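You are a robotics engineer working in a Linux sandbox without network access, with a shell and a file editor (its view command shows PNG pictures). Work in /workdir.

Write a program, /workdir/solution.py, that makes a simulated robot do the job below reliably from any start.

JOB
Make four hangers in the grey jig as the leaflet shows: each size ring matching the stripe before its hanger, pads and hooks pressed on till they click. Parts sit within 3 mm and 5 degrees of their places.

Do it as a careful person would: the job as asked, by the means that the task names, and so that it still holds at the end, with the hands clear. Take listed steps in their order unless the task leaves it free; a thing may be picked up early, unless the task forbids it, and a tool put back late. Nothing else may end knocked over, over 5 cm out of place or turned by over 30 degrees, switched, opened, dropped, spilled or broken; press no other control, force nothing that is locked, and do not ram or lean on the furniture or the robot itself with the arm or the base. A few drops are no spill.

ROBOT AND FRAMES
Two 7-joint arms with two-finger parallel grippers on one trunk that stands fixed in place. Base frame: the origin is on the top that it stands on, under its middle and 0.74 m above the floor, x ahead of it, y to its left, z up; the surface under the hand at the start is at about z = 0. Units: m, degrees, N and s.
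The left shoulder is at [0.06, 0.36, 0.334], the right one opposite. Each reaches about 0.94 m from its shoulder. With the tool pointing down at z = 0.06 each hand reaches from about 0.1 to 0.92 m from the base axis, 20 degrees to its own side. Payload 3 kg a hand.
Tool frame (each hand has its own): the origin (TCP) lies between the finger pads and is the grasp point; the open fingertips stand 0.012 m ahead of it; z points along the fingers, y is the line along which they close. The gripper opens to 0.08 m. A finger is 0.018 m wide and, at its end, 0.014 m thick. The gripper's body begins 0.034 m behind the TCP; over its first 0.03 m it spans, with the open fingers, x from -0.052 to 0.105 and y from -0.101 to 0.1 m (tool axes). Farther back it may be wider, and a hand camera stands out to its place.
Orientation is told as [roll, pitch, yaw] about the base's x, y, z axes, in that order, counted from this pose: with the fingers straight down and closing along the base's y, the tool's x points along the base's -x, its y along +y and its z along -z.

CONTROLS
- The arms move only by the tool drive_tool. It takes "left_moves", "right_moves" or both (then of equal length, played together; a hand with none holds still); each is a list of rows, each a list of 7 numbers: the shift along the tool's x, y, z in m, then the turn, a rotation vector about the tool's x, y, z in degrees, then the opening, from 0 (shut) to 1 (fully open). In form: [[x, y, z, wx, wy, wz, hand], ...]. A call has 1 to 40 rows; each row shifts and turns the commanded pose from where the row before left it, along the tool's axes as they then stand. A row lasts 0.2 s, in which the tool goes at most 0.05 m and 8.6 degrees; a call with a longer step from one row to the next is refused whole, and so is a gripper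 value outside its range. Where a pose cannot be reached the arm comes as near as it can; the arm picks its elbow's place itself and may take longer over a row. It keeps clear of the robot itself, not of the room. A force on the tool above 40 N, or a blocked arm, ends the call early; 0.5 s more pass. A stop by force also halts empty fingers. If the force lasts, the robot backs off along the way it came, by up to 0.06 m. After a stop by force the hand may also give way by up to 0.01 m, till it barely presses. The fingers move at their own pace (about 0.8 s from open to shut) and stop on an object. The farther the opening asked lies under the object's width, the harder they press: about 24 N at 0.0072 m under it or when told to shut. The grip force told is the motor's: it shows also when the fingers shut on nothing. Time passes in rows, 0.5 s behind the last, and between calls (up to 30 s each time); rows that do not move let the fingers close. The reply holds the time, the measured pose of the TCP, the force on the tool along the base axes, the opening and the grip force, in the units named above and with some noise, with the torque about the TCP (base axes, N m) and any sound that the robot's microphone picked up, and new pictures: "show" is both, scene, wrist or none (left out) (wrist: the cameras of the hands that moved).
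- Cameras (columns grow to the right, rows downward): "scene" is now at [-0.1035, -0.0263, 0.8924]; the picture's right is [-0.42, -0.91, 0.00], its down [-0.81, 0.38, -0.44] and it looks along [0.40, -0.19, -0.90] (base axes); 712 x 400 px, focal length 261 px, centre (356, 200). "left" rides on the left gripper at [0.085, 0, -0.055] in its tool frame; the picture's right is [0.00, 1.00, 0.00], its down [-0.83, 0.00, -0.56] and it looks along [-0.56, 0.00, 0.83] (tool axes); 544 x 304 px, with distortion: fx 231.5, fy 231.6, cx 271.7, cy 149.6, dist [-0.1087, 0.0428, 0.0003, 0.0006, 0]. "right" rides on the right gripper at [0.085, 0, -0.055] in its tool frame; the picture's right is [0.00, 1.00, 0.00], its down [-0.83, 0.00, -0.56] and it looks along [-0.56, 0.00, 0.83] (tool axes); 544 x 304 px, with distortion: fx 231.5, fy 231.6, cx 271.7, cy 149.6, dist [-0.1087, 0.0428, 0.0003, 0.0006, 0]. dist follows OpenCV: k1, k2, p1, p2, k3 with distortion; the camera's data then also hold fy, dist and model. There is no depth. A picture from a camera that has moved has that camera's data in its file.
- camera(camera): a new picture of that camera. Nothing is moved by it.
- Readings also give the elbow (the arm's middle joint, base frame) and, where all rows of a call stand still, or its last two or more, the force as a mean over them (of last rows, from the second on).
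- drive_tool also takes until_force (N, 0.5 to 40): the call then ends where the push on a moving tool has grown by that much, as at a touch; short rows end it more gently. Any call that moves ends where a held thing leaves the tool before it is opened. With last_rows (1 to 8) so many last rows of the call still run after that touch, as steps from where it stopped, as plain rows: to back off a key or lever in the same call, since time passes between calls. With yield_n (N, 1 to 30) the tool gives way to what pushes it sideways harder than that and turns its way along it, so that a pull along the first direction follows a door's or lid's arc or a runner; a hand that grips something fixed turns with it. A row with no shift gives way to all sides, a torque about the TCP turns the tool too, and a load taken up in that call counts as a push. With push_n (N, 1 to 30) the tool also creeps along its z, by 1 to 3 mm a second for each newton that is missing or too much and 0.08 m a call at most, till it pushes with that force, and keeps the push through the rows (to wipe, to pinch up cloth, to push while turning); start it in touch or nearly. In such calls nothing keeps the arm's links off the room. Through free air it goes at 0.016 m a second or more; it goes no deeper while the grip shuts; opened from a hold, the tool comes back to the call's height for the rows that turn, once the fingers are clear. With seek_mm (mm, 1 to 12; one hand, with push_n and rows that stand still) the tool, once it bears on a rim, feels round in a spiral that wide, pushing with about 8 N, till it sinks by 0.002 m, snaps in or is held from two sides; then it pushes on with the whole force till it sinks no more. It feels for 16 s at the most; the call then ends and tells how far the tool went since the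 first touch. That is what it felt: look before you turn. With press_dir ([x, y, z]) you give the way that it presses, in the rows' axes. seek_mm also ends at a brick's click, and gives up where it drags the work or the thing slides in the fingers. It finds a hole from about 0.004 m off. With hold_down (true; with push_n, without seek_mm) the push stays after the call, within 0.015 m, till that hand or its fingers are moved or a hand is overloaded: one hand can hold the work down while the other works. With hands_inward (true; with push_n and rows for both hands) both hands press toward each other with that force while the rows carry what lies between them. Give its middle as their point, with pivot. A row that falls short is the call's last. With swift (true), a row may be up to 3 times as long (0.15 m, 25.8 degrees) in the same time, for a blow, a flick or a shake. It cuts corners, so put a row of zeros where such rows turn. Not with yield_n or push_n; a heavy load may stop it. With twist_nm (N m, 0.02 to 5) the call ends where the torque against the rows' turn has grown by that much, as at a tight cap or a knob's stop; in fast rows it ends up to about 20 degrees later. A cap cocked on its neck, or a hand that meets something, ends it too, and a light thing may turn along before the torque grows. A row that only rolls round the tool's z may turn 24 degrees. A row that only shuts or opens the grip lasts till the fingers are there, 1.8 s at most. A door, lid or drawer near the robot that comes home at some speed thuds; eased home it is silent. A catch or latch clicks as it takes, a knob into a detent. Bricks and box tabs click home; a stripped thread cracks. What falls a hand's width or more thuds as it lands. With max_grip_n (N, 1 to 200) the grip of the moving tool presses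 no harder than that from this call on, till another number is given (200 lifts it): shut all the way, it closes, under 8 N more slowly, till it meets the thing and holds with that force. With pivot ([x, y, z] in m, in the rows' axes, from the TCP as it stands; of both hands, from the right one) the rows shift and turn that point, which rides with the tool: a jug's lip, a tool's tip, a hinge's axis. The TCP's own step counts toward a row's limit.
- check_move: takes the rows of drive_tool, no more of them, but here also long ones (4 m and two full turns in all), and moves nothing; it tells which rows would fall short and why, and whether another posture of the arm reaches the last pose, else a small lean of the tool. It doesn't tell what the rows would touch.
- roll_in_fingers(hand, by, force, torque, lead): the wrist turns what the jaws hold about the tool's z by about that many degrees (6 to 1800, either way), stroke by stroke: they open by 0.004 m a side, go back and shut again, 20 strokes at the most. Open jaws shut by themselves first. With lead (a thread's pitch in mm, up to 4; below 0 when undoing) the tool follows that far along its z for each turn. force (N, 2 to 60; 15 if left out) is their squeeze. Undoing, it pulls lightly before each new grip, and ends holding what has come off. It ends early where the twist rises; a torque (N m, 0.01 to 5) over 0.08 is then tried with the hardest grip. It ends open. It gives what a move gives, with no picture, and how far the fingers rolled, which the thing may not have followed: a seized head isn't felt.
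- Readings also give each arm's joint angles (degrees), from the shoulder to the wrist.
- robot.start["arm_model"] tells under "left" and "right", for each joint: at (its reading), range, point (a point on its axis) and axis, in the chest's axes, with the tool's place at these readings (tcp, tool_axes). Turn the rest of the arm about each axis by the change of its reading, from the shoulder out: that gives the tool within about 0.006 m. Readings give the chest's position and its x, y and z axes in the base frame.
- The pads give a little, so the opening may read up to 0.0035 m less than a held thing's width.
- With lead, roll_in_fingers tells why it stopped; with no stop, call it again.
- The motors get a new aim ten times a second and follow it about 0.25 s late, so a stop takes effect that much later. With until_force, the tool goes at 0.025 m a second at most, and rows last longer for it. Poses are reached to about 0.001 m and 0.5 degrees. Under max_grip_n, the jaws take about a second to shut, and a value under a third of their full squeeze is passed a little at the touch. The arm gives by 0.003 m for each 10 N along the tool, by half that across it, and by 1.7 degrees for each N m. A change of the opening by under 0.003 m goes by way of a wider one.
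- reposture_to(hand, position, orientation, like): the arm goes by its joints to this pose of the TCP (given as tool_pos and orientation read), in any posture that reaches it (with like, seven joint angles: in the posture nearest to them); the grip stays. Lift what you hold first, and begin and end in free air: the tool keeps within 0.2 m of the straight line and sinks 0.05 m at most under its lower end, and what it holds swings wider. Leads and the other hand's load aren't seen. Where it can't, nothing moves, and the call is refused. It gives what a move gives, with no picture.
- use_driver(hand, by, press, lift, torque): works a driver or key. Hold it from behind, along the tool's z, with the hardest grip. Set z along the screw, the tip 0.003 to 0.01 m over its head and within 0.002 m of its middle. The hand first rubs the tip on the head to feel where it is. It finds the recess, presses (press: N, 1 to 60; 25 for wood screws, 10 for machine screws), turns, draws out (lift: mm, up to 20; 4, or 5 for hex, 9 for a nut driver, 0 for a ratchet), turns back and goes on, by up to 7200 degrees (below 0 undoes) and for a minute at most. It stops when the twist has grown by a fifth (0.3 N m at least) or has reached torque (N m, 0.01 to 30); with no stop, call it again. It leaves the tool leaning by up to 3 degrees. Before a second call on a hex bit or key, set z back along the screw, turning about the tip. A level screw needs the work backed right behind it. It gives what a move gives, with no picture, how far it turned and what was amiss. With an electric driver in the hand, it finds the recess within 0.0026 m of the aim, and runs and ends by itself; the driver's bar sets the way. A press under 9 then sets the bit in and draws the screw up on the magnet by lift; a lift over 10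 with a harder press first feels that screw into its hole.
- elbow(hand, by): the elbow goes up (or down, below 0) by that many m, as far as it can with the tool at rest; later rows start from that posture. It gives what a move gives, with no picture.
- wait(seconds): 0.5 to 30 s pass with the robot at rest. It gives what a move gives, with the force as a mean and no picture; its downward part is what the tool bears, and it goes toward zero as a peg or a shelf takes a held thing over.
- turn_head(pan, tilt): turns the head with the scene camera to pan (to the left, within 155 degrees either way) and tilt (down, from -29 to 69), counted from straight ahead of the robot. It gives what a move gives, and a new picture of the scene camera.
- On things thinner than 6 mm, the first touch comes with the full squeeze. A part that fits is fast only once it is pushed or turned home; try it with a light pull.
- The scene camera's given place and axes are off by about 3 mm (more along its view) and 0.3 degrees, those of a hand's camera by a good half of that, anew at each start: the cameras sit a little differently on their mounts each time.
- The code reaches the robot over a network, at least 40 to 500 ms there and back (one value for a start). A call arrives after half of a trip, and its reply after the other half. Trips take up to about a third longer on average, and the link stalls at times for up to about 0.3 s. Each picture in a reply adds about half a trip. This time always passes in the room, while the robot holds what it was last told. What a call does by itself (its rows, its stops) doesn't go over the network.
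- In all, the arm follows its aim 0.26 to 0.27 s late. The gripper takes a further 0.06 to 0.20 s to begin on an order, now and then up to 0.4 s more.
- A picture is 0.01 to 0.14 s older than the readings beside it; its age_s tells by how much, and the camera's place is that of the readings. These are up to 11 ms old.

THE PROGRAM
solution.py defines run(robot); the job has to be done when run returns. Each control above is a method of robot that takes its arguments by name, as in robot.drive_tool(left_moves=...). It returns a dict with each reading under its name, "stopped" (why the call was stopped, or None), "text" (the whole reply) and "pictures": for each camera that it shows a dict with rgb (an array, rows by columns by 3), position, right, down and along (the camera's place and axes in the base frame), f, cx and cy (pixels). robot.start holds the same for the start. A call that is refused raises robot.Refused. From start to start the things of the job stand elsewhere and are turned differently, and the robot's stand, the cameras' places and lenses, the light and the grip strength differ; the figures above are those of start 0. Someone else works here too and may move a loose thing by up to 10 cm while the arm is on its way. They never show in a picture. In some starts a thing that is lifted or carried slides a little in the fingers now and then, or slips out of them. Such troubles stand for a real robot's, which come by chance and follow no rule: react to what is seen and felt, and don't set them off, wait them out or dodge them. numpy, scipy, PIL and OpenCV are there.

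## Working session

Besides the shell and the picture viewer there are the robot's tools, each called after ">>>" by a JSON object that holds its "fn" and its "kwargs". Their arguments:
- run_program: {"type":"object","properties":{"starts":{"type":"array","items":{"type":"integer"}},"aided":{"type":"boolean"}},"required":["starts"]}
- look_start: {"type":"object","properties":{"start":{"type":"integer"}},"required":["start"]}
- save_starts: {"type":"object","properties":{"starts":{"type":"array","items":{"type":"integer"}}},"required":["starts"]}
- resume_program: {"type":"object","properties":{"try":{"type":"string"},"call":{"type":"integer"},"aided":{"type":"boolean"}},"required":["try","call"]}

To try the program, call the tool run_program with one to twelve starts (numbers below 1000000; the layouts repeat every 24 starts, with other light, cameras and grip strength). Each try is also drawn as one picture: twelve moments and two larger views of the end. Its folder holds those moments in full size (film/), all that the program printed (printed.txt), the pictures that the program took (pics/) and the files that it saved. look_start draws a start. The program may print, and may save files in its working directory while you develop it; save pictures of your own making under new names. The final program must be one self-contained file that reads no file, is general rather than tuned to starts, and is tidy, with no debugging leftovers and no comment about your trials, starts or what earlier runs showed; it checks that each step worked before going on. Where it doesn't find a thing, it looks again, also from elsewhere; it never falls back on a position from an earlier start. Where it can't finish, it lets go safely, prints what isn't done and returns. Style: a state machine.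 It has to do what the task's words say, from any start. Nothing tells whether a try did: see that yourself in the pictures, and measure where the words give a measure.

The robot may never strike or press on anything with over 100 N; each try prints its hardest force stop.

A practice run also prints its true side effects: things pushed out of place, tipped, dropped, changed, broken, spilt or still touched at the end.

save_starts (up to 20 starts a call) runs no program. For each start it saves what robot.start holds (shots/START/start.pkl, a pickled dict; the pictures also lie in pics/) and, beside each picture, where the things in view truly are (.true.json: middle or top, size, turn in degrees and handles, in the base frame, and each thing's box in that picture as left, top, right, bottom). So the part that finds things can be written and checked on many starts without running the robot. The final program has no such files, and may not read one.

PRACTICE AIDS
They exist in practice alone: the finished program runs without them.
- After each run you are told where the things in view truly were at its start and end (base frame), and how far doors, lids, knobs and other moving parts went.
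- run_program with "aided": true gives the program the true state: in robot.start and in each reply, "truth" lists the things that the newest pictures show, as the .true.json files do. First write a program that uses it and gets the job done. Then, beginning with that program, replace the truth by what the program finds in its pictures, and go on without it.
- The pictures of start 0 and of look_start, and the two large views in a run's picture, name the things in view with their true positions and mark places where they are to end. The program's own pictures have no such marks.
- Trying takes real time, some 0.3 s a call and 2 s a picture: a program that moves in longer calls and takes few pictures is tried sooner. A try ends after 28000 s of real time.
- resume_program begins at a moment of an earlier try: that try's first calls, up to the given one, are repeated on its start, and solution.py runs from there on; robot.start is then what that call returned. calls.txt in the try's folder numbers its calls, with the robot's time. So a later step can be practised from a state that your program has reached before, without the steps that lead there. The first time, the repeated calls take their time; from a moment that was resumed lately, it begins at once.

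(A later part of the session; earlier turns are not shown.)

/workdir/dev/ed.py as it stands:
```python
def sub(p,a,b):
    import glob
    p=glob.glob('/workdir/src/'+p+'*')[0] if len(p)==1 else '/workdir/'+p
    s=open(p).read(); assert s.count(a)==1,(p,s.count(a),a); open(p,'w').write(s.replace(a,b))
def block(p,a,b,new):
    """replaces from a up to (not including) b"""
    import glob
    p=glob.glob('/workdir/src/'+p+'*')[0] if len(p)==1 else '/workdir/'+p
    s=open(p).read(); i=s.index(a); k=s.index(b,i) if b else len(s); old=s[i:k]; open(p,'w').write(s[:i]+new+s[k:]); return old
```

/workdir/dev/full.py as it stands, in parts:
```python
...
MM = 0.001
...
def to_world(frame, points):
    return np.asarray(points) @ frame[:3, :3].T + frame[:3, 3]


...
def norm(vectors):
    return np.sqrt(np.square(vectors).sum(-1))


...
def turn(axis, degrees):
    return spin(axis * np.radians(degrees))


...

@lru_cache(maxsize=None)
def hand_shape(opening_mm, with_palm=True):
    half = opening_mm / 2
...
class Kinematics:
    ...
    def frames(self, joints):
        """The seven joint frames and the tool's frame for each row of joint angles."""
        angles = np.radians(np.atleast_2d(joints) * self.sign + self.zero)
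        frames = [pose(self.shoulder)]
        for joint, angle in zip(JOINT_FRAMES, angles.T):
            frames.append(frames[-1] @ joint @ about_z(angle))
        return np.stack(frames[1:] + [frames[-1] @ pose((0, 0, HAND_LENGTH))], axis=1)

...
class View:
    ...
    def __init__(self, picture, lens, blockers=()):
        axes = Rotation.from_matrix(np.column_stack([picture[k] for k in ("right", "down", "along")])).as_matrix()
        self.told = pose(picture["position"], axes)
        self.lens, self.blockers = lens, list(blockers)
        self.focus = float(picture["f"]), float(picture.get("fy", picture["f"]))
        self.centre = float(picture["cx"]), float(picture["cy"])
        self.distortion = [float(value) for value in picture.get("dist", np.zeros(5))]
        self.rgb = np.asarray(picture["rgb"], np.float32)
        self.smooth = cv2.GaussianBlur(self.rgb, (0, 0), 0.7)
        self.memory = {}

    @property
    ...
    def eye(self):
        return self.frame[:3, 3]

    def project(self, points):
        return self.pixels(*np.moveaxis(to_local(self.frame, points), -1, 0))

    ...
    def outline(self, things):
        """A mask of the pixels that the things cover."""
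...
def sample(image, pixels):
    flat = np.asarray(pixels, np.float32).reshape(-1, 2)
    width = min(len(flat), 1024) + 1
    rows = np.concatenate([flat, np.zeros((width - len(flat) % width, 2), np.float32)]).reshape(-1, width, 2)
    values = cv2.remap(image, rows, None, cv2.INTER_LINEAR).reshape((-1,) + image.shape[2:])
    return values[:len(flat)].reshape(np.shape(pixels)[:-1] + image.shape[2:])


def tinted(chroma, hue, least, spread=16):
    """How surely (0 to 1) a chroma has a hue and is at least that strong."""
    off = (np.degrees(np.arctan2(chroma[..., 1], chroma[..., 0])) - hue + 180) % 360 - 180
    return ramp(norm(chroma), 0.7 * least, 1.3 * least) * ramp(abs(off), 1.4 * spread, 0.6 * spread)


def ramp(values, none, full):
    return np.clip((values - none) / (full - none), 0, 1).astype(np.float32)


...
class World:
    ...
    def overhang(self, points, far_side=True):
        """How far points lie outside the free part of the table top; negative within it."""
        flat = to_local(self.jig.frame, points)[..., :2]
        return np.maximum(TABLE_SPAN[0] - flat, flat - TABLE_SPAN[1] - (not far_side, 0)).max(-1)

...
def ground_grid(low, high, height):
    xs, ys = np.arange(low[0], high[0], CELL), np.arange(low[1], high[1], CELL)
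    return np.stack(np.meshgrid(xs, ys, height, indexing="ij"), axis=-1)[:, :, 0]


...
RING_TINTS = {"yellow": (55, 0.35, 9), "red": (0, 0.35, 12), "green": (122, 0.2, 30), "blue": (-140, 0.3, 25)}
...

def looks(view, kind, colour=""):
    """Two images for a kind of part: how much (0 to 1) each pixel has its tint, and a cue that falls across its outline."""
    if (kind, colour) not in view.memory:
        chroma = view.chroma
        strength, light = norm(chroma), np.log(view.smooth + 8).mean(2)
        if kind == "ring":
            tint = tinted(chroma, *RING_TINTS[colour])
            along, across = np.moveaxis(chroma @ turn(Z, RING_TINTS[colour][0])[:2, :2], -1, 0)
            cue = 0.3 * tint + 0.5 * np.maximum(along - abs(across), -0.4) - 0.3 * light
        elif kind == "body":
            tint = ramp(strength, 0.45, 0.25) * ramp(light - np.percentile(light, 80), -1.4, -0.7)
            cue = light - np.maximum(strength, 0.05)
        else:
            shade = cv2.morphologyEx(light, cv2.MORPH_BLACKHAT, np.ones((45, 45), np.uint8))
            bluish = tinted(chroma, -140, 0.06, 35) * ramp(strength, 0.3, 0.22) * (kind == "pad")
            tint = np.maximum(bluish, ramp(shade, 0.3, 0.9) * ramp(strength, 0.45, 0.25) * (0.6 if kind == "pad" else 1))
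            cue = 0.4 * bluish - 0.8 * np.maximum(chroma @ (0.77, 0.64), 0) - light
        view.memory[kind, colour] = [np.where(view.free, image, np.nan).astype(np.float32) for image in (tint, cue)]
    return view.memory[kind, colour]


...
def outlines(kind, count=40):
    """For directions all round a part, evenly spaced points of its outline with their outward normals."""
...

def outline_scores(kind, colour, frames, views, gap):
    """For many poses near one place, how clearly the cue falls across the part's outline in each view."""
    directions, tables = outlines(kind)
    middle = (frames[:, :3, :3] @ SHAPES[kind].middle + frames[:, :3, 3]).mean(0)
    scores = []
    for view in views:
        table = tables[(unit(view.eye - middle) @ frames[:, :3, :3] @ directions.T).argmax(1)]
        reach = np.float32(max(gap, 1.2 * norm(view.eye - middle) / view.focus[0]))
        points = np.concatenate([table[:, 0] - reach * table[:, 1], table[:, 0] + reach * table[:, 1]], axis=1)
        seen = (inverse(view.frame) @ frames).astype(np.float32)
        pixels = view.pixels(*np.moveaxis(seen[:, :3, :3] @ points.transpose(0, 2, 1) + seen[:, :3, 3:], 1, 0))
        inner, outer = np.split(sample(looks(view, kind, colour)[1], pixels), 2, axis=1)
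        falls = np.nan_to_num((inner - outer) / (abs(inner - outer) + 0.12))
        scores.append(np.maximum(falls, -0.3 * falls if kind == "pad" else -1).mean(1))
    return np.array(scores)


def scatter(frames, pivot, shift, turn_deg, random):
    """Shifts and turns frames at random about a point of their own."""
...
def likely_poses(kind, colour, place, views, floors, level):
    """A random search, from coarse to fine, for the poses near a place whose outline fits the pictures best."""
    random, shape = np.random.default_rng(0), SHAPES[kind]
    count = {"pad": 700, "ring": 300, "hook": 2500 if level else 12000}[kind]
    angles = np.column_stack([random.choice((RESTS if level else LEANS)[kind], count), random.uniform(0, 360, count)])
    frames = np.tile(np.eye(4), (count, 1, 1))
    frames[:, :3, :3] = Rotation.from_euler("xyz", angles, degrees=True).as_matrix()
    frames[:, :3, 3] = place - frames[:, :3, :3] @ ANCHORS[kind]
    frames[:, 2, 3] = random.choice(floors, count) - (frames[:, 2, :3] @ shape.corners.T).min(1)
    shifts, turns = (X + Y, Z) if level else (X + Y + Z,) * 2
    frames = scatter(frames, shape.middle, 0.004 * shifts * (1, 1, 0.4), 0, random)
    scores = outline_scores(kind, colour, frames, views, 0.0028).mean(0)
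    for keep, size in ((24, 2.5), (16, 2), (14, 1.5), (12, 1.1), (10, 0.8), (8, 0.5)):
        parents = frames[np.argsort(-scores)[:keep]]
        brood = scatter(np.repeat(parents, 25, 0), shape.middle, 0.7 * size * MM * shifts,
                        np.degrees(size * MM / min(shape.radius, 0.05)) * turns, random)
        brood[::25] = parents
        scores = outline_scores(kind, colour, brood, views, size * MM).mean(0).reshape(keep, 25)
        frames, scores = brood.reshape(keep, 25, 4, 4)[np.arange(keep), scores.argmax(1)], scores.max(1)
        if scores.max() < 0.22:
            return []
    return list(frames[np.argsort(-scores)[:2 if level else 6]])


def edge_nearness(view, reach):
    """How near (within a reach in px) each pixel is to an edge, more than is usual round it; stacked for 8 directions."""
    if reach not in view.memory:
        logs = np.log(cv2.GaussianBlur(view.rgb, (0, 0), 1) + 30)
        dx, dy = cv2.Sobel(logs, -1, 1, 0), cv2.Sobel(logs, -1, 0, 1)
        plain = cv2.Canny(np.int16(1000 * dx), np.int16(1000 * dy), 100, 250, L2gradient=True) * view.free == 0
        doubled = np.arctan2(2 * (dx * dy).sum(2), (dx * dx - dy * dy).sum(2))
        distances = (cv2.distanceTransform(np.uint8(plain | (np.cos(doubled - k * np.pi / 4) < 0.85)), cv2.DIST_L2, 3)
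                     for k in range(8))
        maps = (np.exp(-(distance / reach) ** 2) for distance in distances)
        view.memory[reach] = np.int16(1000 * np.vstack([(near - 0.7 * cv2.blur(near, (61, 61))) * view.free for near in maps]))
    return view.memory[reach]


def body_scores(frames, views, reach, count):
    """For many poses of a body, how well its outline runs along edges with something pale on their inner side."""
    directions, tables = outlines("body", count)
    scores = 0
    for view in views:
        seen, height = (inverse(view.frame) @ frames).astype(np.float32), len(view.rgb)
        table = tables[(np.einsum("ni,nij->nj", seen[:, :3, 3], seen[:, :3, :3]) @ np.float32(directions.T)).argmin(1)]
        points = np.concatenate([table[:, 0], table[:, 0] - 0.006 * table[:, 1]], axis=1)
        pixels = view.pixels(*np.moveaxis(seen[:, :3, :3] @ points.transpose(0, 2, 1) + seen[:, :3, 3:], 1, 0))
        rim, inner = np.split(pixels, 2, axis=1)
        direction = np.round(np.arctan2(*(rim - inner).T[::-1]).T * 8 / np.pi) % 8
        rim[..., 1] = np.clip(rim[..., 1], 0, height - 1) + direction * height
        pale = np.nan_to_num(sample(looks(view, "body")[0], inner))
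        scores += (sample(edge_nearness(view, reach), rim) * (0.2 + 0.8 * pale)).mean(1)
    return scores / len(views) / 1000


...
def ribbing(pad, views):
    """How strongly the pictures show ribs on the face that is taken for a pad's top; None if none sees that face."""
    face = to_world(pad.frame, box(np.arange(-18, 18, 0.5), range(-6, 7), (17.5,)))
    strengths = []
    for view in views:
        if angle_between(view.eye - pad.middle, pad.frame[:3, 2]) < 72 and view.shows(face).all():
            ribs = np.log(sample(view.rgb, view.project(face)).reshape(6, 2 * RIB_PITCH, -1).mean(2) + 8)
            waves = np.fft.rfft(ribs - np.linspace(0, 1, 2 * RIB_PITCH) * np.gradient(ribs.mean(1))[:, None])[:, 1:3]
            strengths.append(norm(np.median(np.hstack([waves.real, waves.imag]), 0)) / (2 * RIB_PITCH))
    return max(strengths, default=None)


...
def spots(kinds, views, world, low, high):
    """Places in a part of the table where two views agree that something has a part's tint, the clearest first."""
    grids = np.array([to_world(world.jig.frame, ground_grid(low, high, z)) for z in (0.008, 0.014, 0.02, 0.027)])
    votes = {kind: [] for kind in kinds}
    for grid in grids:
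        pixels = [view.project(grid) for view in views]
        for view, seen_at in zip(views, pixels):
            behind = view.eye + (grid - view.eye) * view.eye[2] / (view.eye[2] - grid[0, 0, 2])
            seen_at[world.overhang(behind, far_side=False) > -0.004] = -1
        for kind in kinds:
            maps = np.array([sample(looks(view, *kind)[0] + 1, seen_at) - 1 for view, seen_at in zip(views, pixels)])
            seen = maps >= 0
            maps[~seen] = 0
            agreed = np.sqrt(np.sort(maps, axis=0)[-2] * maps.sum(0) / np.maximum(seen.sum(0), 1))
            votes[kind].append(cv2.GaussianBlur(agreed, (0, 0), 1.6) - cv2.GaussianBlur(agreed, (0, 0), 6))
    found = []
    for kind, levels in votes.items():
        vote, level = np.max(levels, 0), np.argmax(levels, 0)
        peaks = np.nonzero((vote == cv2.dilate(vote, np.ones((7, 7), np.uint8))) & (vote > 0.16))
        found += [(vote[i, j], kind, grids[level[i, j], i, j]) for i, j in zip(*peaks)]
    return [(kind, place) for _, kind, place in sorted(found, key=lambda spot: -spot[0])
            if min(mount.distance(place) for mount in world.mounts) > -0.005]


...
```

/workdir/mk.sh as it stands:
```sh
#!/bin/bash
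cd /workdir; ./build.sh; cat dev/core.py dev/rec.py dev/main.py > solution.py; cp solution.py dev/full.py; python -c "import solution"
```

```bash
cd /workdir/dev && export OMP_NUM_THREADS=1 OPENBLAS_NUM_THREADS=1 && cp full.py full_old.py && python - <<'E'
from ed import *
block('i','def looks(view','@lru_cache(maxsize=None)\ndef outlines','''@lru_cache(maxsize=24)
def looks(view, kind, colour=""):
    """Two images for a kind of part: how much (0 to 1) each pixel has its tint, and a cue that falls across its outline."""
    chroma = view.chroma
    strength, light = norm(chroma), np.log(view.smooth + 8) @ np.full(3, 1 / 3, np.float32)
    if kind == "ring":
        tint = tinted(chroma, *RING_TINTS[colour])
        along, across = np.moveaxis(chroma @ np.float32(turn(Z, RING_TINTS[colour][0])[:2, :2]), -1, 0)
        cue = 0.3 * tint + 0.5 * np.maximum(along - abs(across), -0.4) - 0.3 * light
    elif kind == "body":
        tint = ramp(strength, 0.45, 0.25) * ramp(light - np.percentile(light, 80), -1.4, -0.7)
        cue = light - np.maximum(strength, 0.05)
    else:
        shade = cv2.morphologyEx(light, cv2.MORPH_BLACKHAT, np.ones((45, 45), np.uint8))
        bluish = tinted(chroma, -140, 0.06, 35) * ramp(strength, 0.3, 0.22) * (kind == "pad")
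        tint = np.maximum(bluish, ramp(shade, 0.3, 0.9) * ramp(strength, 0.45, 0.25) * (0.6 if kind == "pad" else 1))
        cue = 0.4 * bluish - 0.8 * np.maximum(chroma @ np.float32((0.77, 0.64)), 0) - light
    return [np.where(view.free, image, np.nan).astype(np.float32) for image in (tint, cue)]


''')
block('i','def outline_scores','    directions, tables = outlines(kind)\n    middle','''def in_batches(rate):
    """Lets a function that rates many frames work on a thousand at a time, which takes little memory."""
    def rate_all(frames, *others):
        return np.concatenate([rate(frames[first:first + 1000], *others) for first in range(0, len(frames), 1000)])
    return rate_all


@in_batches
def outline_scores(frames, kind, colour, views, gap):
    """For many poses near one place, how clearly the cue falls across the part's outline in the views."""
''')
sub('i','''    return np.array(scores)


def scatter''','''    return np.mean(scores, 0)


def scatter''')
sub('i','outline_scores(kind, colour, frames, views, 0.0028).mean(0)','outline_scores(frames, kind, colour, views, 0.0028)')
sub('i','outline_scores(kind, colour, brood, views, size * MM).mean(0).reshape','outline_scores(brood, kind, colour, views, size * MM).reshape')
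block('i','def edge_nearness','def body_scores','''@lru_cache(maxsize=4)
def edge_nearness(view, reach):
    """How near (within a reach in px) each pixel is to an edge, more than is usual round it; stacked for 8 directions."""
    logs = np.log(cv2.GaussianBlur(np.float32(view.rgb), (0, 0), 1) + 30)
    dx, dy = cv2.Sobel(logs, -1, 1, 0), cv2.Sobel(logs, -1, 0, 1)
    plain = cv2.Canny(np.int16(1000 * dx), np.int16(1000 * dy), 100, 250, L2gradient=True) * view.free == 0
    doubled = np.arctan2(2 * (dx * dy).sum(2), (dx * dx - dy * dy).sum(2))
    distances = (cv2.distanceTransform(np.uint8(plain | (np.cos(doubled - k * np.pi / 4) < 0.85)), cv2.DIST_L2, 3)
                 for k in range(8))
    maps = (np.exp(-(distance / reach) ** 2) for distance in distances)
    return np.vstack([np.int16(1000 * (near - 0.7 * cv2.blur(near, (61, 61))) * view.free) for near in maps])


@in_batches
''')
sub('i','np.log(sample(view.rgb, view.project(face))','np.log(sample(np.float32(view.rgb), view.project(face))')
block('i','''    grids = np.array([to_world(world.jig.frame, ground_grid(low, high, z))''','''        vote, level = np.max(levels''','''    grids = np.array([to_world(world.jig.frame, ground_grid(low, high, z)) for z in (0.008, 0.014, 0.02, 0.027)])
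    tallies = np.zeros((len(grids), len(kinds), 4) + grids.shape[1:3], np.float32)
    for view, (grid, tally) in itertools.product(views, zip(grids, tallies)):
        pixels = view.project(grid)
        behind = view.eye + (grid - view.eye) * view.eye[2] / (view.eye[2] - grid[0, 0, 2])
        pixels[world.overhang(behind, far_side=False) > -0.004] = -1
        for kind, (most, second, total, count) in zip(kinds, tally):
            tint = sample(looks(view, *kind)[0] + 1, pixels) - 1
            count += tint >= 0
            tint = np.fmax(tint, 0)
            total += tint
            second[:], most[:] = np.clip(tint, second, most), np.maximum(most, tint)
    found = []
    for kind, (_, second, total, count) in zip(kinds, np.moveaxis(tallies, 0, 2)):
        levels = [cv2.GaussianBlur(agreed, (0, 0), 1.6) - cv2.GaussianBlur(agreed, (0, 0), 6)
                  for agreed in np.sqrt(second * total / np.maximum(count, 1))]
''')
sub('e','''        self.rgb = np.asarray(picture["rgb"], np.float32)
        self.smooth = cv2.GaussianBlur(self.rgb, (0, 0), 0.7)
        self.memory = {}
''','''        self.rgb = np.asarray(picture["rgb"])
        self.smooth = cv2.GaussianBlur(np.float32(self.rgb), (0, 0), 0.7)
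''')
E
cd .. && ./mk.sh && grep -n "\.rgb\|memory" src/*.py | cut -c1-120; cd dev; echo "print([(p.colour+p.kind,p.middle.round(4).tolist(),round(p.certainty,2)) for p in j.world.parts if min(norm(p.middle-q.middle) for q in job_at(r,n+1,'choose').world.parts)>.0003],len(j.world.parts))" >> q37.py; python q37.py; sed -i 's/tracemalloc.start()/pass/' q37.py; python q37.py | tail -5
```

```text
src/e_view.py:25:        self.rgb = np.asarray(picture["rgb"])
src/e_view.py:26:        self.smooth = cv2.GaussianBlur(np.float32(self.rgb), (0, 0), 0.7)
src/e_view.py:50:        mask = np.zeros(self.rgb.shape[:2], np.uint8)
src/i_parts.py:56:    """Lets a function that rates many frames work on a thousand at a time, which takes little memory.
src/i_parts.py:116:    logs = np.log(cv2.GaussianBlur(np.float32(view.rgb), (0, 0), 1) + 30)
src/i_parts.py:132:        seen, height = (inverse(view.frame) @ frames).astype(np.float32), len(view.rgb)
src/i_parts.py:199:            ribs = np.log(sample(np.float32(view.rgb), view.project(face)).reshape(6, 2 * RIB_PITCH, 
import 100 99 [0, 0] 0.5
views 18 148 148 [42, 48] 0.6
findjig 180 152 [43, 67] 2.5
cal 180 153 [45, 47] 3.4
boards 180 156 [45, 68] 6.4
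before spots 180 163 [51, 56] 7.4
spots 233 207 [82, 119] 9.4
parts 233 219 [76, 105] 66.0
before stray_bodies 233 219 [76, 76] 66.0
stray_bodies 251 251 [87, 125] 73.2
[] 20
spots 233 207 [0, 0] 6.5
parts 233 219 [0, 0] 32.2
before stray_bodies 233 219 [0, 0] 32.2
stray_bodies 250 250 [0, 0] 37.1
[] 20
```

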